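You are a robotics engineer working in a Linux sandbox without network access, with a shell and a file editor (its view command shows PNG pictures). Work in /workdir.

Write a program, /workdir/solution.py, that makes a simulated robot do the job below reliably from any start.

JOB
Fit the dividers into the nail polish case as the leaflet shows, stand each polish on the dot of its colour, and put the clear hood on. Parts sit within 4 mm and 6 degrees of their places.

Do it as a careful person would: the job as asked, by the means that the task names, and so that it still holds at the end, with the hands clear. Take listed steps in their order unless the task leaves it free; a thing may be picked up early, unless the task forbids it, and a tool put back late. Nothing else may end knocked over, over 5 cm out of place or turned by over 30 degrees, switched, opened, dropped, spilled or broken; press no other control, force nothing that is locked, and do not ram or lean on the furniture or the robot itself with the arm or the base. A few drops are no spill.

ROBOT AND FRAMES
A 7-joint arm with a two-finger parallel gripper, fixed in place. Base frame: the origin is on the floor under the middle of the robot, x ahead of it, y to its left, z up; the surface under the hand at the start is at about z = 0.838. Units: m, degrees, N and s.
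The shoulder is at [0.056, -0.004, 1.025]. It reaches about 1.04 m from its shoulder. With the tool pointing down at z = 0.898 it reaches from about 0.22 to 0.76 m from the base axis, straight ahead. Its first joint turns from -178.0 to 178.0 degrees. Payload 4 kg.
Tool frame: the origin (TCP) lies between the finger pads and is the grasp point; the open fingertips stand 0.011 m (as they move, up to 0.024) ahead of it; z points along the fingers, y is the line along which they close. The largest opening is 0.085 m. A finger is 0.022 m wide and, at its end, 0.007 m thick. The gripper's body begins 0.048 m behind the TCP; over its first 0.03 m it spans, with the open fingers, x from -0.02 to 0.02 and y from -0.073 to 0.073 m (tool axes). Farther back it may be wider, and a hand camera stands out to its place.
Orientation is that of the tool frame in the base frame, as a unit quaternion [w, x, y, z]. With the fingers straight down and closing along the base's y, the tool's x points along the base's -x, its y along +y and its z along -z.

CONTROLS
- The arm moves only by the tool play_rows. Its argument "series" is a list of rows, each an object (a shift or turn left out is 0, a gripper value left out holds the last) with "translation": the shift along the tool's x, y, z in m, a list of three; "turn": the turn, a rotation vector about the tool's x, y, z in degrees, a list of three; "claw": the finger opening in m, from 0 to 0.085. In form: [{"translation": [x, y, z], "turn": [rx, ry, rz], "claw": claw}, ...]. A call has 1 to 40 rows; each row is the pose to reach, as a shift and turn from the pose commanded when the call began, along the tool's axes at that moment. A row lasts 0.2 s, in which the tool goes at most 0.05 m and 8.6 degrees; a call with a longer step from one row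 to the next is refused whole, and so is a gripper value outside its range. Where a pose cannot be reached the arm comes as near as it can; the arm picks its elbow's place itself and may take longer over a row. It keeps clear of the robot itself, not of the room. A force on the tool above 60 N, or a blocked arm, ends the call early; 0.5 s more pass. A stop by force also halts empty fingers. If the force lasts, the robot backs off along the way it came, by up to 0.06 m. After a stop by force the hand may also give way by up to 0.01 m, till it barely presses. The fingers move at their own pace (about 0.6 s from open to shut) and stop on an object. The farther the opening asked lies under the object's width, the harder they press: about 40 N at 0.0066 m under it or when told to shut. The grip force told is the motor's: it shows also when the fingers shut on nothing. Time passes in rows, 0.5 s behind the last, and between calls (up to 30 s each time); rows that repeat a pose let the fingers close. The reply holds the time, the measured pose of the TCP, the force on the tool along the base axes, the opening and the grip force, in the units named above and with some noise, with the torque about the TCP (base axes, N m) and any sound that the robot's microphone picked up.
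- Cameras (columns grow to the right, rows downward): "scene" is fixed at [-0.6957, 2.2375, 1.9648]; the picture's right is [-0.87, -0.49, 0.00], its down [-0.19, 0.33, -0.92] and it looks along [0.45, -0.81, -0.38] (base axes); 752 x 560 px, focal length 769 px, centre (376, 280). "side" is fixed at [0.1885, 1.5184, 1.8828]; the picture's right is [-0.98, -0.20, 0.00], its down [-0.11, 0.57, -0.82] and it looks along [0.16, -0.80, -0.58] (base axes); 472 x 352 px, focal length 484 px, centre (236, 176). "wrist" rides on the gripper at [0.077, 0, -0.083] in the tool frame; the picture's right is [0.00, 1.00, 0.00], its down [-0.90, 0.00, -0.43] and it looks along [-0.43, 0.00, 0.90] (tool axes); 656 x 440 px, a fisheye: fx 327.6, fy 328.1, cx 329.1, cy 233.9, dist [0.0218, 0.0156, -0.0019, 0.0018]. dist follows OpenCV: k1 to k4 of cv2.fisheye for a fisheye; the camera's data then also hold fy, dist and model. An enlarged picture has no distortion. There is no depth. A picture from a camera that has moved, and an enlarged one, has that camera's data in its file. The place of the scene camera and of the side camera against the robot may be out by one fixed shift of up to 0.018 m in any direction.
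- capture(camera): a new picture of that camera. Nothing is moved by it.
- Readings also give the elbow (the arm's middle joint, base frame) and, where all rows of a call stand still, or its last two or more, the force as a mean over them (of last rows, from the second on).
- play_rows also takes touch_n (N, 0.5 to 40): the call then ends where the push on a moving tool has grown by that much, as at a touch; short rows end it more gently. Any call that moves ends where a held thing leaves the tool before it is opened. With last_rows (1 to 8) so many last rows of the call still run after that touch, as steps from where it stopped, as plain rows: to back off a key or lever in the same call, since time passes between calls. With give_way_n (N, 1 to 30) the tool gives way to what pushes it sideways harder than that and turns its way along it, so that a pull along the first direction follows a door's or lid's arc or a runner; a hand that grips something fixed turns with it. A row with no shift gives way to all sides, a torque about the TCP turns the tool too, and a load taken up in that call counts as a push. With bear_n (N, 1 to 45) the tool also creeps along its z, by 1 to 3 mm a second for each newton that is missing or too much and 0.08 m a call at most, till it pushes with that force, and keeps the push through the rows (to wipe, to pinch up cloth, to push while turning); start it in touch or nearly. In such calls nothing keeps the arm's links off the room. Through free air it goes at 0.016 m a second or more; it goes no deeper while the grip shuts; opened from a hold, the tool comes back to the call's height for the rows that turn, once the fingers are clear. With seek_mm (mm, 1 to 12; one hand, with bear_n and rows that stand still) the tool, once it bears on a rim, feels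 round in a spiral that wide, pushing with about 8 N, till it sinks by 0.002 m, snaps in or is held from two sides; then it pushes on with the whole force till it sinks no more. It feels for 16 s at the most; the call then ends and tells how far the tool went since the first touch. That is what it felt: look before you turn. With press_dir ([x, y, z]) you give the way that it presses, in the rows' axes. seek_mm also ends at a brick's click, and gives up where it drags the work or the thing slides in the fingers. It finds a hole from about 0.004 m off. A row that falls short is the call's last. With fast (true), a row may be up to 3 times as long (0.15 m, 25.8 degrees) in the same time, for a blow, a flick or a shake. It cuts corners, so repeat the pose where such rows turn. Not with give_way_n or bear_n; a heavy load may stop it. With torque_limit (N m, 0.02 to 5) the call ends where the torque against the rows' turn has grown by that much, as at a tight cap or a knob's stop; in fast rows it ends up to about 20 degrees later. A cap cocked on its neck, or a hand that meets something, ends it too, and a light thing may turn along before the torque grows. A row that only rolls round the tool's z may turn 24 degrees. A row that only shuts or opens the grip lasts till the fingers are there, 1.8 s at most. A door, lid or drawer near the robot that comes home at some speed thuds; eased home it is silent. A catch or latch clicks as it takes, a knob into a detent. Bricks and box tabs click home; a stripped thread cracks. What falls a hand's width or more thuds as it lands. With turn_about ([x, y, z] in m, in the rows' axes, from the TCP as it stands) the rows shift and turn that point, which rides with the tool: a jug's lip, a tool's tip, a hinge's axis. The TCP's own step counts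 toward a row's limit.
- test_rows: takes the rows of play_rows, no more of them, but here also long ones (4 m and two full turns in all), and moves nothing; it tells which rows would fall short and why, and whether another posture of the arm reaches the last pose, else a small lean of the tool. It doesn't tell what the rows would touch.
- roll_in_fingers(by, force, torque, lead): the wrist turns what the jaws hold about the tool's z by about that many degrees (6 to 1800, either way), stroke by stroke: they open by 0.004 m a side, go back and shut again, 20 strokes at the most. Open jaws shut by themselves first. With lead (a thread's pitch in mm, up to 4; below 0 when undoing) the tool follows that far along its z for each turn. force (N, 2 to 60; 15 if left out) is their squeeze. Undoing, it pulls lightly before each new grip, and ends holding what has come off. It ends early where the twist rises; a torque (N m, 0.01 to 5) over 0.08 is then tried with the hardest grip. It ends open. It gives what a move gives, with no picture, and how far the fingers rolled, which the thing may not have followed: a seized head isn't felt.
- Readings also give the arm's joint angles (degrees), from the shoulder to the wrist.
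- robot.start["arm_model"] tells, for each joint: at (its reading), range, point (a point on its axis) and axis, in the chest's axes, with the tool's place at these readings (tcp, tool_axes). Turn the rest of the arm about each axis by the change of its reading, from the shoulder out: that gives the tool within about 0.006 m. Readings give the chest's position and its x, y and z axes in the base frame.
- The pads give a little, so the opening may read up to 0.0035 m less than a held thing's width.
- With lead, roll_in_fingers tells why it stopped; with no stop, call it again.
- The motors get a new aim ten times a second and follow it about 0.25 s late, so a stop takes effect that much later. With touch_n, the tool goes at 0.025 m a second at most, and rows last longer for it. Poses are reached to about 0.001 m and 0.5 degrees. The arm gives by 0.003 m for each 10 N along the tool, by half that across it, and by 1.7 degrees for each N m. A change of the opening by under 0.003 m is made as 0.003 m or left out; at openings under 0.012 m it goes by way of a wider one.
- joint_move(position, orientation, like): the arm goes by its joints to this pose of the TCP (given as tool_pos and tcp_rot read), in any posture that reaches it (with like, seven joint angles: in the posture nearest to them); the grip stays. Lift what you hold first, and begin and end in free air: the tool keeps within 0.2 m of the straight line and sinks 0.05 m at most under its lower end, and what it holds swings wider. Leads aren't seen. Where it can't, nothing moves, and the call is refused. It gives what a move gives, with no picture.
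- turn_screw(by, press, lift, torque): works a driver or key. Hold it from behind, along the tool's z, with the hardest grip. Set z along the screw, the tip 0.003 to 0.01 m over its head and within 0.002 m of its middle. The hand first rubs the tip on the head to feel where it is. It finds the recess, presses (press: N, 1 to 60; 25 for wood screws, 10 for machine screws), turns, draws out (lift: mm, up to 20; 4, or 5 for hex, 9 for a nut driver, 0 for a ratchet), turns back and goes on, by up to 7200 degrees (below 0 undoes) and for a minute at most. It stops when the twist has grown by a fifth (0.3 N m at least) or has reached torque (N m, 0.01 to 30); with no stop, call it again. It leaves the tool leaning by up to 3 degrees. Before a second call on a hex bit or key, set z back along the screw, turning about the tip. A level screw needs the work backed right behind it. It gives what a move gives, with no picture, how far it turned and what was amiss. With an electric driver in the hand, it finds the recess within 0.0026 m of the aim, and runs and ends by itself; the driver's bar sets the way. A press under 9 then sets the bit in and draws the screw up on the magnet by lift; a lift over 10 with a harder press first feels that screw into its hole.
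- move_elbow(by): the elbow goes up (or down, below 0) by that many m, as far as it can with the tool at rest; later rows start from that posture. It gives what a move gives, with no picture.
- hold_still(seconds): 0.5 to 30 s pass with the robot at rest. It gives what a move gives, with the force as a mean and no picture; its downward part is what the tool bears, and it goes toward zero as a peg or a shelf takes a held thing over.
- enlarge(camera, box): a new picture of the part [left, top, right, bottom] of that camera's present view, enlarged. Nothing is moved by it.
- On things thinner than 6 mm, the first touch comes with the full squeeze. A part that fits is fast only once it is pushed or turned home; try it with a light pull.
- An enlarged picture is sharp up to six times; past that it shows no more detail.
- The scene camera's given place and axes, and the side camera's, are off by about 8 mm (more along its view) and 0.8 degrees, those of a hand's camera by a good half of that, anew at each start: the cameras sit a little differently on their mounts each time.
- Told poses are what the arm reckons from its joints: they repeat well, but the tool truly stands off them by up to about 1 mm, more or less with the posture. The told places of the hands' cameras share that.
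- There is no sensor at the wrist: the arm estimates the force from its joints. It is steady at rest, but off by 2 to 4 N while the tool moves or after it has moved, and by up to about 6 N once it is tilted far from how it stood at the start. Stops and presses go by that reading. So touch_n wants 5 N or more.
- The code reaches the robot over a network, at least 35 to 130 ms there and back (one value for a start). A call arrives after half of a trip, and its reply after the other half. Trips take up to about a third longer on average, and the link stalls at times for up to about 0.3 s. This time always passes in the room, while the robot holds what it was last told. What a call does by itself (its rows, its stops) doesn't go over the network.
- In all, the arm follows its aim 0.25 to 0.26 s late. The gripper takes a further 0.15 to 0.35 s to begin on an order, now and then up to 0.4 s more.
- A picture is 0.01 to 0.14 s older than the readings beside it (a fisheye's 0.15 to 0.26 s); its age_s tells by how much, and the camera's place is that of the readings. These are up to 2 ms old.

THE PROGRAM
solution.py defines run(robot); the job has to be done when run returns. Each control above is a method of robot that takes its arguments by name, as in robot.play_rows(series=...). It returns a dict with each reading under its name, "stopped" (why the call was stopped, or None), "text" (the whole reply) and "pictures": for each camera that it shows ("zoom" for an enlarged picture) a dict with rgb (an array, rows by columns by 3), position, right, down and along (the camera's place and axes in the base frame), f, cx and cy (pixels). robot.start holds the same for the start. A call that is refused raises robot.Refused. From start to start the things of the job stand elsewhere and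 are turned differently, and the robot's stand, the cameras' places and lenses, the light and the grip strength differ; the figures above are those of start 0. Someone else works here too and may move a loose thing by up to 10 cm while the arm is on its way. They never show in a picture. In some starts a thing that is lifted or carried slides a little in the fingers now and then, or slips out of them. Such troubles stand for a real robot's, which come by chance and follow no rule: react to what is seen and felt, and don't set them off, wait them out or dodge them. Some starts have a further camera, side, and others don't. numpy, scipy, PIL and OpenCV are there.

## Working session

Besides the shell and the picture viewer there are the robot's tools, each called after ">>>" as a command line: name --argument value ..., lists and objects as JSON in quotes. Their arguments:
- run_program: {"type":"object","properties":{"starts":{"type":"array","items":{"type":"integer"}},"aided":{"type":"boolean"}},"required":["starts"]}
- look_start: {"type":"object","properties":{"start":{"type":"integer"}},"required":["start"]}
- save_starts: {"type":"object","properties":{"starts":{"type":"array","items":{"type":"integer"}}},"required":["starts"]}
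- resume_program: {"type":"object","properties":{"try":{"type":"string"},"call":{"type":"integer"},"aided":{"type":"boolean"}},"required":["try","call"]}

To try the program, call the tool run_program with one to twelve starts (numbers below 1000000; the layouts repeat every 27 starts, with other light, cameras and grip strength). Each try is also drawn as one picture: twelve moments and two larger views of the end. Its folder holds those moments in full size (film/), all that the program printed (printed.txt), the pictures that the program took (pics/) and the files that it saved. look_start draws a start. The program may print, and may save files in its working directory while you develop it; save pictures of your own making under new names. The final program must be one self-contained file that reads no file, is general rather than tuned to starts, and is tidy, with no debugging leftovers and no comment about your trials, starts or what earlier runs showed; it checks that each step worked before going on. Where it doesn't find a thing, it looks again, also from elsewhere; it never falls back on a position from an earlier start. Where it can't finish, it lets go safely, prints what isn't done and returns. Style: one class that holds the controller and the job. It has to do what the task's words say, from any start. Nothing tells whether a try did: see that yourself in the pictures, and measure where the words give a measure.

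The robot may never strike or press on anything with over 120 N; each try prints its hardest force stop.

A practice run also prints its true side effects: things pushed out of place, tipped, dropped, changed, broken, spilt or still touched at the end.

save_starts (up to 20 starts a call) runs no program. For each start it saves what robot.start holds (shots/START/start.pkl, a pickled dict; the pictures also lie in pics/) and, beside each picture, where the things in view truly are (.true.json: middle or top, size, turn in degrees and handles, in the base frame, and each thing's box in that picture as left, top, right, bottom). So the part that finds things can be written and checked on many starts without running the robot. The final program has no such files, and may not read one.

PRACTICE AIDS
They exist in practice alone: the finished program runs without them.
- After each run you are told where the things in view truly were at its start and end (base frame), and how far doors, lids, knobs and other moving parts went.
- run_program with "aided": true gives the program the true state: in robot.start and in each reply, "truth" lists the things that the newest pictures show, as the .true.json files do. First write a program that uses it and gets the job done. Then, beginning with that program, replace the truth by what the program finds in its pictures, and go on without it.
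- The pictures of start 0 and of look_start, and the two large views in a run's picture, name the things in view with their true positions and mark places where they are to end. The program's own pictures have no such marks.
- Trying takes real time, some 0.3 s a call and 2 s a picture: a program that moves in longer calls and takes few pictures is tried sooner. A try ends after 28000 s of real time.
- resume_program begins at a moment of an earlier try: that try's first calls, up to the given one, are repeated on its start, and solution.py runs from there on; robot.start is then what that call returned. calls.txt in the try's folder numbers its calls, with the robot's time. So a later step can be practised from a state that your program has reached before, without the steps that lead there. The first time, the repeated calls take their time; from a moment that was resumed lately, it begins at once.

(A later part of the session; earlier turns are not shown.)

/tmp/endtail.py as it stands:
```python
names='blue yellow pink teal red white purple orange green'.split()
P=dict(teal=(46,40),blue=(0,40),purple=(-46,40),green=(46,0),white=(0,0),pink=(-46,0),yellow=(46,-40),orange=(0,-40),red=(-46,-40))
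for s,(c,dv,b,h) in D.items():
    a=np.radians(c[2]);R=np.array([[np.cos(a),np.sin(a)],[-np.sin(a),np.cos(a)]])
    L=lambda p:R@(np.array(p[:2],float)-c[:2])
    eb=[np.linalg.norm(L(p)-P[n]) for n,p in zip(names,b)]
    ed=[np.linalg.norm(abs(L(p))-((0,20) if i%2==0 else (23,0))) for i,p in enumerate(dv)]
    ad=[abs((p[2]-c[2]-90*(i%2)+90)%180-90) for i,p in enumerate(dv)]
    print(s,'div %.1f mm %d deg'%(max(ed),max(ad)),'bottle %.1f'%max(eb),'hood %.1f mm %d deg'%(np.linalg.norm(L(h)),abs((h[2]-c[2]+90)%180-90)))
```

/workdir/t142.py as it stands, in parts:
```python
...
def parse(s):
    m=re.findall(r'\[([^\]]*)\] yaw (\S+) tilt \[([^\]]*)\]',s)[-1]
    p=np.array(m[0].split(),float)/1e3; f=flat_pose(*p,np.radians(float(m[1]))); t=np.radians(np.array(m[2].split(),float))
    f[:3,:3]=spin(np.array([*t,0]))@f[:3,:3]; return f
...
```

View /workdir/runs/048_start273/film.png

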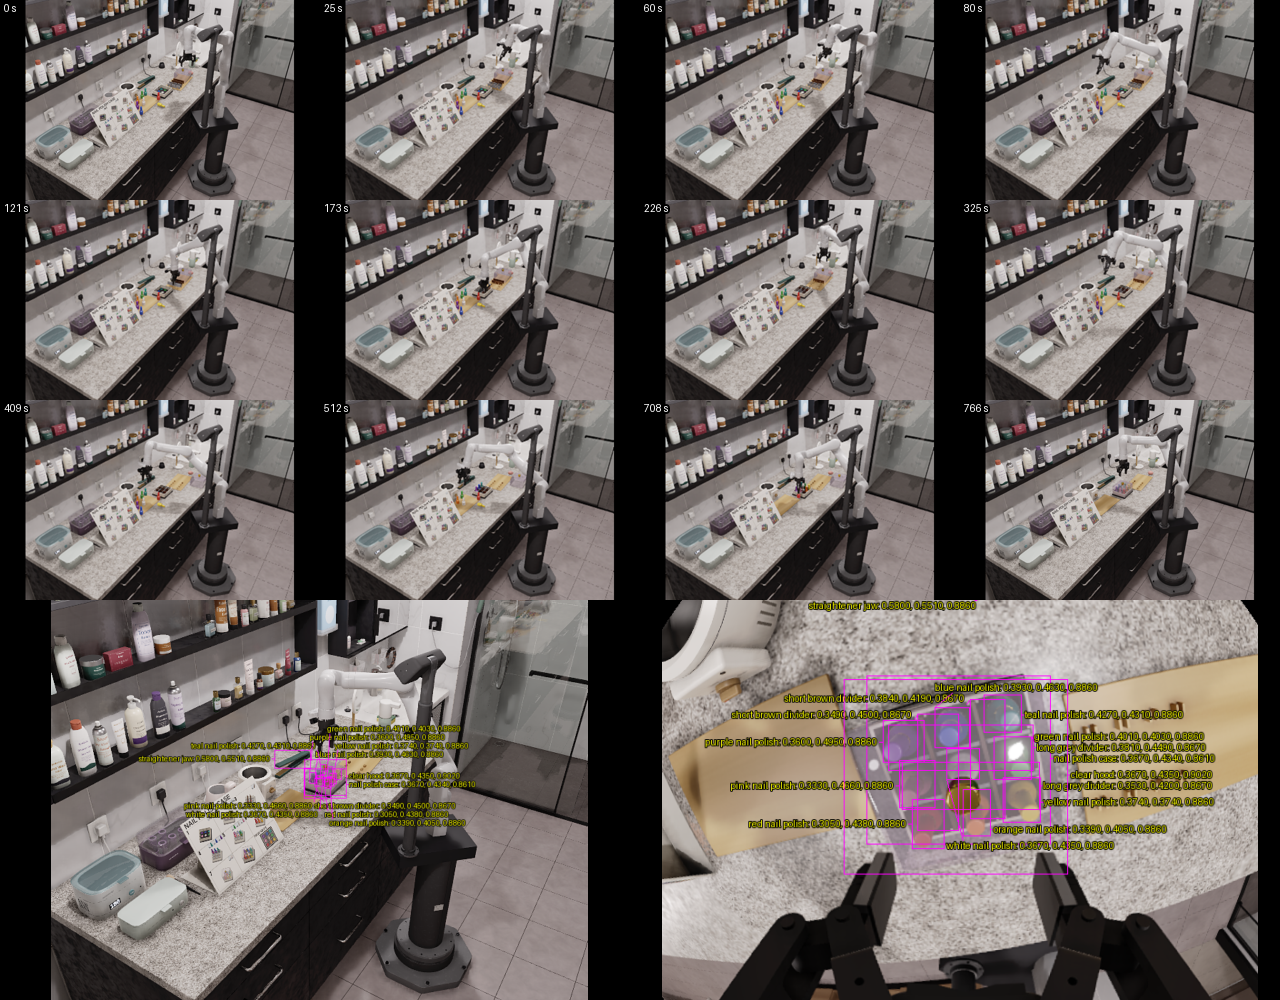

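>>> run_program --starts '[279,280,281,282,283,284,285,286]'

```text
start 279: the program ran to its end; ended at 636 s after 345 calls; force stops 0; side effects: none; picture: runs/049_start279/film.png
truly, at the start (base frame, m): nail polish case middle [0.498, 0.01, 0.861], turned -91.0 degrees; long grey divider middle [0.481, -0.121, 0.863], turned -1.0 degrees; short brown divider middle [0.479, -0.197, 0.863], turned -1.0 degrees; long grey divider middle [0.48, -0.159, 0.863], turned -1.0 degrees; short brown divider middle [0.478, -0.235, 0.863], turned -1.0 degrees; blue nail polish middle [0.49, 0.374, 0.882], turned -87.0 degrees; yellow nail polish middle [0.407, 0.314, 0.852], turned -88.0 degrees; pink nail polish middle [0.521, 0.286, 0.882], turned 109.0 degrees; teal nail polish middle [0.511, 0.136, 0.882], turned -165.0 degrees; red nail polish middle [0.588, 0.269, 0.882], turned 165.0 degrees; white nail polish middle [0.553, 0.377, 0.882], turned -87.0 degrees; purple nail polish middle [0.516, 0.206, 0.882], turned -11.0 degrees; orange nail polish middle [0.628, 0.213, 0.882], turned 60.0 degrees; green nail polish middle [0.6, 0.369, 0.882], turned 177.0 degrees; clear hood middle [0.476, -0.335, 0.898], turned -91.0 degrees; divider board middle [0.478, -0.257, 0.848], turned -91.0 degrees
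truly, at the end (base frame, m): nail polish case middle [0.498, 0.01, 0.861], turned -91.0 degrees; long grey divider middle [0.519, 0.01, 0.867], turned 89.0 degrees; short brown divider middle [0.498, -0.013, 0.867], turned -1.0 degrees; long grey divider middle [0.478, 0.011, 0.867], turned 89.0 degrees; short brown divider middle [0.499, 0.033, 0.867], turned -1.0 degrees; blue nail polish middle [0.538, 0.009, 0.886], turned 152.0 degrees; yellow nail polish middle [0.459, -0.035, 0.886], turned 19.0 degrees; pink nail polish middle [0.499, 0.057, 0.886], turned 77.0 degrees; teal nail polish middle [0.538, -0.036, 0.886], turned 179.0 degrees; red nail polish middle [0.459, 0.056, 0.886], turned 120.0 degrees; white nail polish middle [0.499, 0.01, 0.886], turned -43.0 degrees; purple nail polish middle [0.539, 0.055, 0.886], turned -42.0 degrees; orange nail polish middle [0.458, 0.011, 0.886], turned -106.0 degrees; green nail polish middle [0.498, -0.035, 0.886], turned -109.0 degrees; clear hood middle [0.5, 0.01, 0.902], turned -91.0 degrees; wax warmer dial middle [0.665, 0.21, 0.878], turned to 0.0 degrees (shut 0.0, open 180.0)
truly, parts that move: wax warmer dial turns from 0 (shut) to 180 (open) degrees: 0 at the start, 0 to 0 on the way, 0 at the end; straightener jaw turns from 0 (shut) to 8 (open) degrees: 8 at the start, 8 to 8 on the way, 8 at the end; steamer nozzle turns from 0 (shut) to 30 (open) degrees: -0 at the start, -0 to -0 on the way, -0 at the end; make-up mirror head turns from 0 (shut) to 25 (open) degrees: 0 at the start, 0 to 0 on the way, 0 at the end; nail drawer slides from 0 (shut) to 360 (open) mm: 0 at the start, 0 to 0 on the way, 0 at the end
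The case is assembled.

start 280: the program ran to its end; ended at 670 s after 361 calls; force stops 0; side effects: none; picture: runs/049_start280/film.png
truly, at the start (base frame, m): nail polish case middle [0.459, 0.389, 0.861], turned -45.0 degrees; long grey divider middle [0.564, 0.276, 0.863], turned 32.0 degrees; short brown divider middle [0.604, 0.211, 0.863], turned 32.0 degrees; long grey divider middle [0.584, 0.244, 0.863], turned 32.0 degrees; short brown divider middle [0.624, 0.179, 0.863], turned 32.0 degrees; blue nail polish middle [0.316, 0.637, 0.882], turned -54.0 degrees; yellow nail polish middle [0.215, 0.545, 0.882], turned -134.0 degrees; pink nail polish middle [0.226, 0.719, 0.882], turned -16.0 degrees; teal nail polish middle [0.391, 0.554, 0.882], turned 77.0 degrees; red nail polish middle [0.351, 0.439, 0.882], turned 75.0 degrees; white nail polish middle [0.277, 0.526, 0.882], turned 102.0 degrees; purple nail polish middle [0.262, 0.6, 0.882], turned 18.0 degrees; orange nail polish middle [0.371, 0.492, 0.882], turned -45.0 degrees; green nail polish middle [0.322, 0.559, 0.882], turned 142.0 degrees; clear hood middle [0.677, 0.094, 0.898], turned -58.0 degrees
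truly, at the end (base frame, m): nail polish case middle [0.459, 0.389, 0.861], turned -45.0 degrees; long grey divider middle [0.474, 0.403, 0.867], turned -45.0 degrees; short brown divider middle [0.476, 0.373, 0.867], turned 45.0 degrees; long grey divider middle [0.446, 0.375, 0.867], turned -45.0 degrees; short brown divider middle [0.444, 0.405, 0.867], turned 45.0 degrees; blue nail polish middle [0.487, 0.417, 0.886], turned -144.0 degrees; yellow nail polish middle [0.464, 0.328, 0.886], turned -164.0 degrees; pink nail polish middle [0.427, 0.422, 0.886], turned -136.0 degrees; teal nail polish middle [0.52, 0.385, 0.886], turned 107.0 degrees; red nail polish middle [0.398, 0.393, 0.886], turned 59.0 degrees; white nail polish middle [0.459, 0.388, 0.886], turned 72.0 degrees; purple nail polish middle [0.455, 0.45, 0.886], turned -72.0 degrees; orange nail polish middle [0.43, 0.361, 0.886], turned -60.0 degrees; green nail polish middle [0.492, 0.356, 0.886], turned 96.0 degrees; clear hood middle [0.461, 0.39, 0.902], turned -45.0 degrees; straightener jaw middle [0.651, 0.48, 0.886], turned to 8.0 degrees (shut 0.0, open 8.0)
truly, parts that move: wax warmer dial turns from 0 (shut) to 180 (open) degrees: 0 at the start, 0 to 0 on the way, 0 at the end; straightener jaw turns from 0 (shut) to 8 (open) degrees: 8 at the start, 8 to 8 on the way, 8 at the end; steamer nozzle turns from 0 (shut) to 30 (open) degrees: -0 at the start, -0 to -0 on the way, -0 at the end; make-up mirror head turns from 0 (shut) to 25 (open) degrees: 0 at the start, 0 to 0 on the way, 0 at the end; facial steamer power button slides from 0 (shut) to 2 (open) mm: -0 at the start, -0 to -0 on the way, -0 at the end
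The case is assembled.

start 281: the program ran to its end; ended at 664 s after 356 calls; force stops 0; side effects: none; picture: runs/049_start281/film.png
truly, at the start (base frame, m): nail polish case middle [0.389, 0.46, 0.861], turned -45.0 degrees; long grey divider middle [0.478, 0.329, 0.863], turned 51.0 degrees; short brown divider middle [0.536, 0.281, 0.863], turned 51.0 degrees; long grey divider middle [0.507, 0.305, 0.863], turned 51.0 degrees; short brown divider middle [0.566, 0.257, 0.863], turned 51.0 degrees; blue nail polish middle [0.003, 0.647, 0.852], turned 132.0 degrees; yellow nail polish middle [0.242, 0.525, 0.882], turned 40.0 degrees; pink nail polish middle [0.149, 0.596, 0.882], turned -141.0 degrees; teal nail polish middle [0.116, 0.652, 0.882], turned -57.0 degrees; red nail polish middle [0.255, 0.586, 0.882], turned -129.0 degrees; white nail polish middle [0.281, 0.641, 0.882], turned -115.0 degrees; purple nail polish middle [0.257, 0.696, 0.882], turned 131.0 degrees; orange nail polish middle [0.329, 0.576, 0.882], turned -135.0 degrees; green nail polish middle [0.151, 0.728, 0.882], turned 165.0 degrees; clear hood middle [0.643, 0.193, 0.898], turned -39.0 degrees; polish board middle [0.212, 0.644, 0.842], turned -45.0 degrees
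truly, at the end (base frame, m): nail polish case middle [0.389, 0.46, 0.861], turned -45.0 degrees; long grey divider middle [0.403, 0.474, 0.867], turned 135.0 degrees; short brown divider middle [0.405, 0.443, 0.867], turned 45.0 degrees; long grey divider middle [0.375, 0.445, 0.867], turned 135.0 degrees; short brown divider middle [0.373, 0.477, 0.867], turned 45.0 degrees; blue nail polish middle [0.418, 0.49, 0.886], turned -69.0 degrees; yellow nail polish middle [0.393, 0.399, 0.886], turned 11.0 degrees; pink nail polish middle [0.356, 0.493, 0.886], turned -172.0 degrees; teal nail polish middle [0.449, 0.457, 0.886], turned -87.0 degrees; red nail polish middle [0.328, 0.464, 0.886], turned -159.0 degrees; white nail polish middle [0.388, 0.46, 0.886], turned -175.0 degrees; purple nail polish middle [0.384, 0.521, 0.886], turned 100.0 degrees; orange nail polish middle [0.36, 0.432, 0.886], turned -150.0 degrees; green nail polish middle [0.421, 0.427, 0.886], turned 136.0 degrees; clear hood middle [0.39, 0.46, 0.902], turned -45.0 degrees; straightener jaw middle [0.58, 0.551, 0.886], turned to 8.0 degrees (shut 0.0, open 8.0)
truly, parts that move: wax warmer dial turns from 0 (shut) to 180 (open) degrees: 0 at the start, 0 to 0 on the way, 0 at the end; straightener jaw turns from 0 (shut) to 8 (open) degrees: 8 at the start, 8 to 8 on the way, 8 at the end; steamer nozzle turns from 0 (shut) to 30 (open) degrees: -0 at the start, -0 to -0 on the way, -0 at the end; make-up mirror head turns from 0 (shut) to 25 (open) degrees: 0 at the start, 0 to 0 on the way, 0 at the end; nail drawer slides from 0 (shut) to 360 (open) mm: 0 at the start, 0 to 0 on the way, 0 at the end
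The case is assembled.

start 282: the program ran to its end; ended at 685 s after 369 calls; force stops 0; side effects: none; picture: runs/049_start282/film.png
truly, at the start (base frame, m): nail polish case middle [0.524, -0.012, 0.861], turned -91.0 degrees; long grey divider middle [0.61, -0.182, 0.863], turned 4.0 degrees; short brown divider middle [0.616, -0.258, 0.863], turned 4.0 degrees; long grey divider middle [0.613, -0.22, 0.863], turned 4.0 degrees; short brown divider middle [0.619, -0.295, 0.863], turned 4.0 degrees; blue nail polish middle [0.629, 0.184, 0.882], turned -161.0 degrees; yellow nail polish middle [0.491, 0.388, 0.882], turned -118.0 degrees; pink nail polish middle [0.636, 0.262, 0.882], turned 38.0 degrees; teal nail polish middle [0.536, 0.289, 0.882], turned 9.0 degrees; red nail polish middle [0.562, 0.153, 0.882], turned 30.0 degrees; white nail polish middle [0.564, 0.345, 0.882], turned -120.0 degrees; purple nail polish middle [0.559, 0.209, 0.882], turned 99.0 degrees; orange nail polish middle [0.398, 0.209, 0.852], turned -91.0 degrees; green nail polish middle [0.615, 0.345, 0.882], turned -90.0 degrees; clear hood middle [0.626, -0.395, 0.898], turned -86.0 degrees; polish board middle [0.555, 0.255, 0.842], turned -90.0 degrees
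truly, at the end (base frame, m): nail polish case middle [0.524, -0.012, 0.861], turned -91.0 degrees; long grey divider middle [0.544, -0.012, 0.867], turned -91.0 degrees; short brown divider middle [0.524, -0.035, 0.867], turned -1.0 degrees; long grey divider middle [0.504, -0.012, 0.867], turned -91.0 degrees; short brown divider middle [0.525, 0.011, 0.867], turned 179.0 degrees; blue nail polish middle [0.565, -0.013, 0.886], turned -88.0 degrees; yellow nail polish middle [0.484, -0.056, 0.886], turned -29.0 degrees; pink nail polish middle [0.525, 0.035, 0.886], turned -82.0 degrees; teal nail polish middle [0.563, -0.058, 0.886], turned -22.0 degrees; red nail polish middle [0.485, 0.035, 0.886], turned -16.0 degrees; white nail polish middle [0.524, -0.011, 0.886], turned -78.0 degrees; purple nail polish middle [0.565, 0.033, 0.886], turned 67.0 degrees; orange nail polish middle [0.484, -0.011, 0.886], turned -48.0 degrees; green nail polish middle [0.525, -0.057, 0.886], turned -1.0 degrees; clear hood middle [0.525, -0.011, 0.902], turned -91.0 degrees; straightener jaw middle [0.75, -0.071, 0.886], turned to 8.0 degrees (shut 0.0, open 8.0)
truly, parts that move: wax warmer dial turns from 0 (shut) to 180 (open) degrees: 0 at the start, 0 to 0 on the way, 0 at the end; straightener jaw turns from 0 (shut) to 8 (open) degrees: 8 at the start, 8 to 8 on the way, 8 at the end; steamer nozzle turns from 0 (shut) to 30 (open) degrees: -0 at the start, -0 to -0 on the way, -0 at the end; make-up mirror head turns from 0 (shut) to 25 (open) degrees: 0 at the start, 0 to 0 on the way, 0 at the end; nail drawer slides from 0 (shut) to 360 (open) mm: 0 at the start, 0 to 0 on the way, 0 at the end
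The case is assembled.

start 283: the program ran to its end; ended at 778 s after 426 calls; force stops 0; side effects: none; picture: runs/049_start283/film.png
truly, at the start (base frame, m): nail polish case middle [0.492, -0.012, 0.861], turned 6.0 degrees; long grey divider middle [0.549, -0.139, 0.863], turned -5.0 degrees; short brown divider middle [0.542, -0.214, 0.863], turned -5.0 degrees; long grey divider middle [0.545, -0.177, 0.863], turned -5.0 degrees; short brown divider middle [0.539, -0.252, 0.863], turned -5.0 degrees; blue nail polish middle [0.542, 0.208, 0.882], turned 45.0 degrees; yellow nail polish middle [0.486, 0.362, 0.882], turned -21.0 degrees; pink nail polish middle [0.536, 0.116, 0.882], turned 80.0 degrees; teal nail polish middle [0.464, 0.146, 0.882], turned -36.0 degrees; red nail polish middle [0.602, 0.239, 0.882], turned 29.0 degrees; white nail polish middle [0.575, 0.38, 0.882], turned -27.0 degrees; purple nail polish middle [0.54, 0.296, 0.882], turned -86.0 degrees; orange nail polish middle [0.612, 0.17, 0.882], turned -128.0 degrees; green nail polish middle [0.593, 0.33, 0.882], turned -86.0 degrees; clear hood middle [0.53, -0.352, 0.898], turned -95.0 degrees; divider board middle [0.537, -0.274, 0.848], turned -95.0 degrees
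truly, at the end (base frame, m): nail polish case middle [0.492, -0.012, 0.861], turned 7.0 degrees; long grey divider middle [0.49, 0.008, 0.867], turned 7.0 degrees; short brown divider middle [0.515, -0.01, 0.867], turned -84.0 degrees; long grey divider middle [0.494, -0.032, 0.867], turned 6.0 degrees; short brown divider middle [0.469, -0.015, 0.867], turned -84.0 degrees; blue nail polish middle [0.487, 0.028, 0.886], turned 21.0 degrees; yellow nail polish middle [0.543, -0.047, 0.886], turned 166.0 degrees; pink nail polish middle [0.447, -0.017, 0.886], turned 11.0 degrees; teal nail polish middle [0.533, 0.032, 0.886], turned -40.0 degrees; red nail polish middle [0.449, -0.057, 0.886], turned -99.0 degrees; white nail polish middle [0.491, -0.011, 0.886], turned -38.0 degrees; purple nail polish middle [0.442, 0.023, 0.886], turned -109.0 degrees; orange nail polish middle [0.496, -0.052, 0.886], turned 104.0 degrees; green nail polish middle [0.537, -0.008, 0.886], turned -63.0 degrees; clear hood middle [0.492, -0.012, 0.902], turned 7.0 degrees; straightener jaw middle [0.75, -0.071, 0.886], turned to 8.0 degrees (shut 0.0, open 8.0)
truly, parts that move: wax warmer dial turns from 0 (shut) to 180 (open) degrees: 0 at the start, 0 to 0 on the way, 0 at the end; steamer nozzle turns from 0 (shut) to 30 (open) degrees: -0 at the start, -0 to -0 on the way, -0 at the end; make-up mirror head turns from 0 (shut) to 25 (open) degrees: 0 at the start, 0 to 0 on the way, 0 at the end; straightener jaw turns from 0 (shut) to 8 (open) degrees: 8 at the start, 8 to 8 on the way, 8 at the end; facial steamer power button slides from 0 (shut) to 2 (open) mm: -0 at the start, -0 to -0 on the way, -0 at the end
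Trouble: the hood part slipped out of the fingers
The case is assembled.

start 284: the program ran to its end; ended at 637 s after 353 calls; force stops 0; side effects: none; picture: runs/049_start284/film.png
truly, at the start (base frame, m): nail polish case middle [0.46, 0.341, 0.861], turned -41.0 degrees; long grey divider middle [0.553, 0.263, 0.863], turned 44.0 degrees; short brown divider middle [0.606, 0.208, 0.863], turned 44.0 degrees; long grey divider middle [0.579, 0.236, 0.863], turned 44.0 degrees; short brown divider middle [0.632, 0.181, 0.863], turned 44.0 degrees; blue nail polish middle [0.157, 0.634, 0.882], turned -50.0 degrees; yellow nail polish middle [0.196, 0.588, 0.882], turned -50.0 degrees; pink nail polish middle [0.232, 0.529, 0.882], turned -16.0 degrees; teal nail polish middle [0.306, 0.456, 0.882], turned -74.0 degrees; red nail polish middle [0.319, 0.646, 0.882], turned 177.0 degrees; white nail polish middle [0.294, 0.565, 0.882], turned -23.0 degrees; purple nail polish middle [0.243, 0.616, 0.882], turned 171.0 degrees; orange nail polish middle [0.375, 0.567, 0.882], turned 85.0 degrees; green nail polish middle [0.24, 0.704, 0.882], turned 148.0 degrees; clear hood middle [0.702, 0.109, 0.898], turned -46.0 degrees
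truly, at the end (base frame, m): nail polish case middle [0.46, 0.341, 0.861], turned -41.0 degrees; long grey divider middle [0.473, 0.356, 0.867], turned -41.0 degrees; short brown divider middle [0.476, 0.326, 0.867], turned 49.0 degrees; long grey divider middle [0.446, 0.326, 0.867], turned -41.0 degrees; short brown divider middle [0.443, 0.357, 0.867], turned 49.0 degrees; blue nail polish middle [0.487, 0.372, 0.886], turned -47.0 degrees; yellow nail polish middle [0.467, 0.28, 0.886], turned -61.0 degrees; pink nail polish middle [0.425, 0.371, 0.886], turned -42.0 degrees; teal nail polish middle [0.52, 0.342, 0.886], turned -101.0 degrees; red nail polish middle [0.399, 0.341, 0.886], turned 151.0 degrees; white nail polish middle [0.459, 0.341, 0.886], turned -49.0 degrees; purple nail polish middle [0.451, 0.402, 0.886], turned 160.0 degrees; orange nail polish middle [0.433, 0.311, 0.886], turned 14.0 degrees; green nail polish middle [0.494, 0.31, 0.886], turned 91.0 degrees; clear hood middle [0.461, 0.342, 0.902], turned -41.0 degrees; straightener jaw middle [0.651, 0.48, 0.886], turned to 8.0 degrees (shut 0.0, open 8.0)
truly, parts that move: wax warmer dial turns from 0 (shut) to 180 (open) degrees: 0 at the start, 0 to 0 on the way, 0 at the end; straightener jaw turns from 0 (shut) to 8 (open) degrees: 8 at the start, 8 to 8 on the way, 8 at the end; steamer nozzle turns from 0 (shut) to 30 (open) degrees: -0 at the start, -0 to -0 on the way, -0 at the end; make-up mirror head turns from 0 (shut) to 25 (open) degrees: 0 at the start, 0 to 0 on the way, 0 at the end; facial steamer power button slides from 0 (shut) to 2 (open) mm: -0 at the start, -0 to -0 on the way, -0 at the end
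The case is assembled.

start 285: the program ran to its end; ended at 735 s after 405 calls; force stops 0; side effects: none; picture: runs/049_start285/film.png
truly, at the start (base frame, m): nail polish case middle [0.55, 0.0, 0.861], turned -90.0 degrees; long grey divider middle [0.532, -0.15, 0.863], turned 1.0 degrees; short brown divider middle [0.533, -0.226, 0.863], turned 1.0 degrees; long grey divider middle [0.533, -0.188, 0.863], turned 1.0 degrees; short brown divider middle [0.534, -0.264, 0.863], turned 1.0 degrees; blue nail polish middle [0.404, 0.303, 0.852], turned -91.0 degrees; yellow nail polish middle [0.402, 0.153, 0.852], turned 90.0 degrees; pink nail polish middle [0.566, 0.128, 0.882], turned -110.0 degrees; teal nail polish middle [0.632, 0.138, 0.882], turned 51.0 degrees; red nail polish middle [0.568, 0.193, 0.882], turned -154.0 degrees; white nail polish middle [0.546, 0.272, 0.882], turned 72.0 degrees; purple nail polish middle [0.614, 0.378, 0.882], turned -167.0 degrees; orange nail polish middle [0.54, 0.368, 0.882], turned -92.0 degrees; green nail polish middle [0.626, 0.298, 0.882], turned 173.0 degrees; clear hood middle [0.536, -0.364, 0.898], turned -89.0 degrees; polish board middle [0.555, 0.255, 0.842], turned -90.0 degrees
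truly, at the end (base frame, m): nail polish case middle [0.55, 0.0, 0.861], turned -90.0 degrees; long grey divider middle [0.57, -0.001, 0.867], turned -90.0 degrees; short brown divider middle [0.551, -0.024, 0.867], turned 0.0 degrees; long grey divider middle [0.531, -0.001, 0.867], turned 90.0 degrees; short brown divider middle [0.551, 0.023, 0.867], turned 0.0 degrees; blue nail polish middle [0.59, 0.0, 0.886], turned -47.0 degrees; yellow nail polish middle [0.51, -0.046, 0.886], turned -47.0 degrees; pink nail polish middle [0.549, 0.046, 0.886], turned -125.0 degrees; teal nail polish middle [0.59, -0.046, 0.886], turned 93.0 degrees; red nail polish middle [0.51, 0.047, 0.886], turned 156.0 degrees; white nail polish middle [0.55, -0.001, 0.886], turned 44.0 degrees; purple nail polish middle [0.591, 0.047, 0.886], turned -5.0 degrees; orange nail polish middle [0.511, 0.0, 0.886], turned -32.0 degrees; green nail polish middle [0.55, -0.045, 0.886], turned 82.0 degrees; clear hood middle [0.551, -0.001, 0.902], turned -90.0 degrees; straightener jaw middle [0.75, -0.071, 0.886], turned to 8.0 degrees (shut 0.0, open 8.0)
truly, parts that move: wax warmer dial turns from 0 (shut) to 180 (open) degrees: 0 at the start, 0 to 0 on the way, 0 at the end; straightener jaw turns from 0 (shut) to 8 (open) degrees: 8 at the start, 8 to 8 on the way, 8 at the end; steamer nozzle turns from 0 (shut) to 30 (open) degrees: -0 at the start, -0 to -0 on the way, -0 at the end; make-up mirror head turns from 0 (shut) to 25 (open) degrees: 0 at the start, 0 to 0 on the way, 0 at the end; nail drawer slides from 0 (shut) to 360 (open) mm: 0 at the start, 0 to 0 on the way, 0 at the end; facial steamer power button slides from 0 (shut) to 2 (open) mm: -0 at the start, -0 to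 -0 on the way, -0 at the end
Trouble: the purple part slipped out of the fingers
The case is assembled.

start 286: the program ran to its end; ended at 660 s after 349 calls; force stops 0; side effects: none; picture: runs/049_start286/film.png
truly, at the start (base frame, m): nail polish case middle [0.389, 0.46, 0.861], turned -45.0 degrees; long grey divider middle [0.549, 0.368, 0.863], turned 42.0 degrees; short brown divider middle [0.6, 0.312, 0.863], turned 42.0 degrees; long grey divider middle [0.575, 0.34, 0.863], turned 42.0 degrees; short brown divider middle [0.626, 0.284, 0.863], turned 42.0 degrees; blue nail polish middle [0.074, 0.693, 0.882], turned 122.0 degrees; yellow nail polish middle [0.111, 0.657, 0.882], turned 163.0 degrees; pink nail polish middle [0.218, 0.613, 0.882], turned 140.0 degrees; teal nail polish middle [0.328, 0.602, 0.882], turned -170.0 degrees; red nail polish middle [0.26, 0.585, 0.882], turned 130.0 degrees; white nail polish middle [0.17, 0.636, 0.882], turned 53.0 degrees; purple nail polish middle [0.161, 0.486, 0.852], turned -46.0 degrees; orange nail polish middle [0.254, 0.681, 0.882], turned -140.0 degrees; green nail polish middle [0.16, 0.791, 0.882], turned 146.0 degrees; clear hood middle [0.693, 0.21, 0.898], turned -48.0 degrees; polish board middle [0.21, 0.641, 0.842], turned -40.0 degrees
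truly, at the end (base frame, m): nail polish case middle [0.389, 0.46, 0.861], turned -45.0 degrees; long grey divider middle [0.403, 0.474, 0.867], turned 135.0 degrees; short brown divider middle [0.405, 0.444, 0.867], turned 45.0 degrees; long grey divider middle [0.375, 0.445, 0.867], turned 135.0 degrees; short brown divider middle [0.373, 0.476, 0.867], turned 45.0 degrees; blue nail polish middle [0.419, 0.489, 0.886], turned -73.0 degrees; yellow nail polish middle [0.393, 0.4, 0.886], turned 132.0 degrees; pink nail polish middle [0.355, 0.493, 0.886], turned 109.0 degrees; teal nail polish middle [0.45, 0.456, 0.886], turned -139.0 degrees; red nail polish middle [0.328, 0.464, 0.886], turned 129.0 degrees; white nail polish middle [0.388, 0.46, 0.886], turned 38.0 degrees; purple nail polish middle [0.386, 0.522, 0.886], turned 180.0 degrees; orange nail polish middle [0.36, 0.432, 0.886], turned 174.0 degrees; green nail polish middle [0.422, 0.427, 0.886], turned 56.0 degrees; clear hood middle [0.389, 0.461, 0.902], turned -45.0 degrees; straightener jaw middle [0.58, 0.551, 0.886], turned to 8.0 degrees (shut 0.0, open 8.0)
truly, parts that move: straightener jaw turns from 0 (shut) to 8 (open) degrees: 8 at the start, 8 to 8 on the way, 8 at the end; wax warmer dial turns from 0 (shut) to 180 (open) degrees: 0 at the start, 0 to 0 on the way, 0 at the end; steamer nozzle turns from 0 (shut) to 30 (open) degrees: -0 at the start, -0 to -0 on the way, -0 at the end; make-up mirror head turns from 0 (shut) to 25 (open) degrees: 0 at the start, 0 to 0 on the way, 0 at the end; facial steamer power button slides from 0 (shut) to 2 (open) mm: -0 at the start, -0 to -0 on the way, -0 at the end
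The case is assembled.
```

```bash
cd /workdir && cat > /tmp/d049.py <<'EOF'
import numpy as np
D={
279:((498,10,-91),[(519,10,89),(498,-13,-1),(478,11,89),(499,33,-1)],[(538,9),(459,-35),(499,57),(538,-36),(459,56),(499,10),(539,55),(458,11),(498,-35)],(500,10,-91)),
280:((459,389,-45),[(474,403,-45),(476,373,45),(446,375,-45),(444,405,45)],[(487,417),(464,328),(427,422),(520,385),(398,393),(459,388),(455,450),(430,361),(492,356)],(461,390,-45)),
281:((389,460,-45),[(403,474,135),(405,443,45),(375,445,135),(373,477,45)],[(418,490),(393,399),(356,493),(449,457),(328,464),(388,460),(384,521),(360,432),(421,427)],(390,460,-45)),
282:((524,-12,-91),[(544,-12,-91),(524,-35,-1),(504,-12,-91),(525,11,179)],[(565,-13),(484,-56),(525,35),(563,-58),(485,35),(524,-11),(565,33),(484,-11),(525,-57)],(525,-11,-91)),
283:((492,-12,7),[(490,8,7),(515,-10,-84),(494,-32,6),(469,-15,-84)],[(487,28),(543,-47),(447,-17),(533,32),(449,-57),(491,-11),(442,23),(496,-52),(537,-8)],(492,-12,7)),
284:((460,341,-41),[(473,356,-41),(476,326,49),(446,326,-41),(443,357,49)],[(487,372),(467,280),(425,371),(520,342),(399,341),(459,341),(451,402),(433,311),(494,310)],(461,342,-41)),
285:((550,0,-90),[(570,-1,-90),(551,-24,0),(531,-1,90),(551,23,0)],[(590,0),(510,-46),(549,46),(590,-46),(510,47),(550,-1),(591,47),(511,0),(550,-45)],(551,-1,-90)),
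286:((389,460,-45),[(403,474,135),(405,444,45),(375,445,135),(373,476,45)],[(419,489),(393,400),(355,493),(450,456),(328,464),(388,460),(386,522),(360,432),(422,427)],(389,461,-45)),
}
EOF
cat /tmp/d049.py /tmp/endtail.py | python3 -; cmp solution.py runs/049_start286/solution.py && cmp solution.py runs/048_start271/solution.py && echo same
```

```text
279 div 1.1 mm 0 deg bottle 1.8 hood 2.0 mm 0 deg
280 div 1.3 mm 0 deg bottle 1.0 hood 2.2 mm 0 deg
281 div 0.9 mm 0 deg bottle 1.9 hood 1.0 mm 0 deg
282 div 0.6 mm 0 deg bottle 2.1 hood 1.4 mm 0 deg
283 div 0.8 mm 1 deg bottle 2.2 hood 0.0 mm 0 deg
284 div 1.4 mm 0 deg bottle 1.6 hood 1.4 mm 0 deg
285 div 1.4 mm 0 deg bottle 1.4 hood 1.4 mm 0 deg
286 div 0.9 mm 0 deg bottle 1.9 hood 1.0 mm 0 deg
same
```

```bash
cd /workdir && ls -l solution.py && cmp solution.py v/sol_048.py && echo same && python3 -c "
import ast
t=ast.parse(open('solution.py').read())
print([ (type(n).__name__, getattr(n,'name',None)) for n in t.body if isinstance(n,(ast.ClassDef,ast.FunctionDef))])
" && wc -l solution.py && grep -nE "open\(|imread|pickle|np\.load|truth|imwrite" solution.py | head
```

```text
-rw-r--r-- 1 agent agent 112802 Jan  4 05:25 solution.py
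same
[('FunctionDef', 'unit'), ('FunctionDef', 'ramp'), ('FunctionDef', 'wrap'), ('FunctionDef', 'spin'), ('FunctionDef', 'turn_of'), ('FunctionDef', 'heading'), ('FunctionDef', 'azimuth'), ('FunctionDef', 'level'), ('FunctionDef', 'pose'), ('FunctionDef', 'flat_pose'), ('FunctionDef', 'shifted'), ('FunctionDef', 'nudged'), ('FunctionDef', 'change_between'), ('FunctionDef', 'carry'), ('FunctionDef', 'tilt_of'), ('FunctionDef', 'along'), ('FunctionDef', 'hand_axes'), ('FunctionDef', 'reach_of_tips'), ('FunctionDef', 'corners'), ('FunctionDef', 'finger_hulls'), ('FunctionDef', 'project'), ('FunctionDef', 'sample'), ('FunctionDef', 'blur'), ('FunctionDef', 'aim'), ('FunctionDef', 'restored'), ('FunctionDef', 'read_view'), ('FunctionDef', 'speckle'), ('FunctionDef', 'hsv_of'), ('FunctionDef', 'log_of'), ('FunctionDef', 'draw_layer'), ('FunctionDef', 'layer'), ('FunctionDef', 'plan_grid'), ('FunctionDef', 'plan_map'), ('FunctionDef', 'peaks'), ('FunctionDef', 'scan'), ('FunctionDef', 'line'), ('FunctionDef', 'ring'), ('FunctionDef', 'frame_lines'), ('FunctionDef', 'box_edges'), ('FunctionDef', 'behind'), ('FunctionDef', 'past_bottles'), ('FunctionDef', 'dots_outline'), ('FunctionDef', 'rim_outline'), ('FunctionDef', 'base_outline'), ('FunctionDef', 'case_outline'), ('FunctionDef', 'divider_outline'), ('FunctionDef', 'rack_outline'), ('FunctionDef', 'divider_ends'), ('FunctionDef', 'hood_outline'), ('FunctionDef', 'turned_outline'), ('FunctionDef', 'covered'), ('FunctionDef', 'polish_outline'), ('FunctionDef', 'collar_outline'), ('FunctionDef', 'knob_outline'), ('FunctionDef', 'eye_of'), ('FunctionDef', 'edge_probe'), ('FunctionDef', 'edge_strength'), ('FunctionDef', 'nearest_edges'), ('FunctionDef', 'fit'), ('FunctionDef', 'contrast'), ('FunctionDef', 'balance_by_floor'), ('FunctionDef',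 'calibrate'), ('FunctionDef', 'ranked'), ('FunctionDef', 'patch'), ('FunctionDef', 'border'), ('FunctionDef', 'outline_of'), ('FunctionDef', 'cues_of'), ('FunctionDef', 'edge_on_cues'), ('FunctionDef', 'likeness'), ('FunctionDef', 'nearest_views'), ('FunctionDef', 'fit_case'), ('FunctionDef', 'find_case'), ('FunctionDef', 'find_row'), ('FunctionDef', 'fit_hood'), ('FunctionDef', 'find_hood'), ('FunctionDef', 'divider_pattern'), ('FunctionDef', 'find_rack'), ('FunctionDef', 'find_dividers'), ('FunctionDef', 'lying_polish'), ('FunctionDef', 'settled'), ('FunctionDef', 'has_fallen'), ('FunctionDef', 'doubt_about'), ('FunctionDef', 'circle'), ('FunctionDef', 'polish_at'), ('FunctionDef', 'find_polish'), ('FunctionDef', 'painted'), ('FunctionDef', 'overlap'), ('FunctionDef', 'guess_fallen'), ('FunctionDef', 'improved'), ('FunctionDef', 'find_fallen'), ('FunctionDef', 'find_leaning_hood'), ('FunctionDef', 'short_edges'), ('FunctionDef', 'slid_divider'), ('FunctionDef', 'find_held'), ('FunctionDef', 'foot_points'), ('FunctionDef', 'counter_grid'), ('FunctionDef', 'grid_index'), ('FunctionDef', 'grid_lookup'), ('FunctionDef', 'tidied'), ('FunctionDef', 'mark_ground'), ('FunctionDef', 'bare_counter'), ('FunctionDef', 'kind_of'), ('FunctionDef', 'solids'), ('FunctionDef', 'distance_to'), ('FunctionDef', 'bounds'), ('FunctionDef', 'hidden'), ('FunctionDef', 'thing_balls'), ('FunctionDef', 'hand_balls'), ('FunctionDef', 'new_room'), ('FunctionDef', 'carve'), ('FunctionDef', 'room_at'), ('FunctionDef', 'free_spots'), ('FunctionDef', 'joints_for'), ('FunctionDef', 'slack'), ('FunctionDef', 'straight'), ('FunctionDef', 'swung'), ('FunctionDef', 'eye_pose'), ('FunctionDef', 'seat_of'), ('FunctionDef', 'rise_of'), ('FunctionDef', 'turns_of'), ('FunctionDef', 'grasp_at'), ('FunctionDef',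 'grasps_of'), ('FunctionDef', 'ease_of'), ('FunctionDef', 'best_turns'), ('FunctionDef', 'plan_move'), ('FunctionDef', 'ease_in'), ('FunctionDef', 'best_of'), ('FunctionDef', 'resting_places'), ('FunctionDef', 'ledges_of'), ('FunctionDef', 'brink_cost'), ('FunctionDef', 'plan_rescue'), ('FunctionDef', 'plan_shove'), ('FunctionDef', 'plan_way'), ('FunctionDef', 'plan_route'), ('ClassDef', 'Fitter'), ('FunctionDef', 'run')]
2172 solution.py
```

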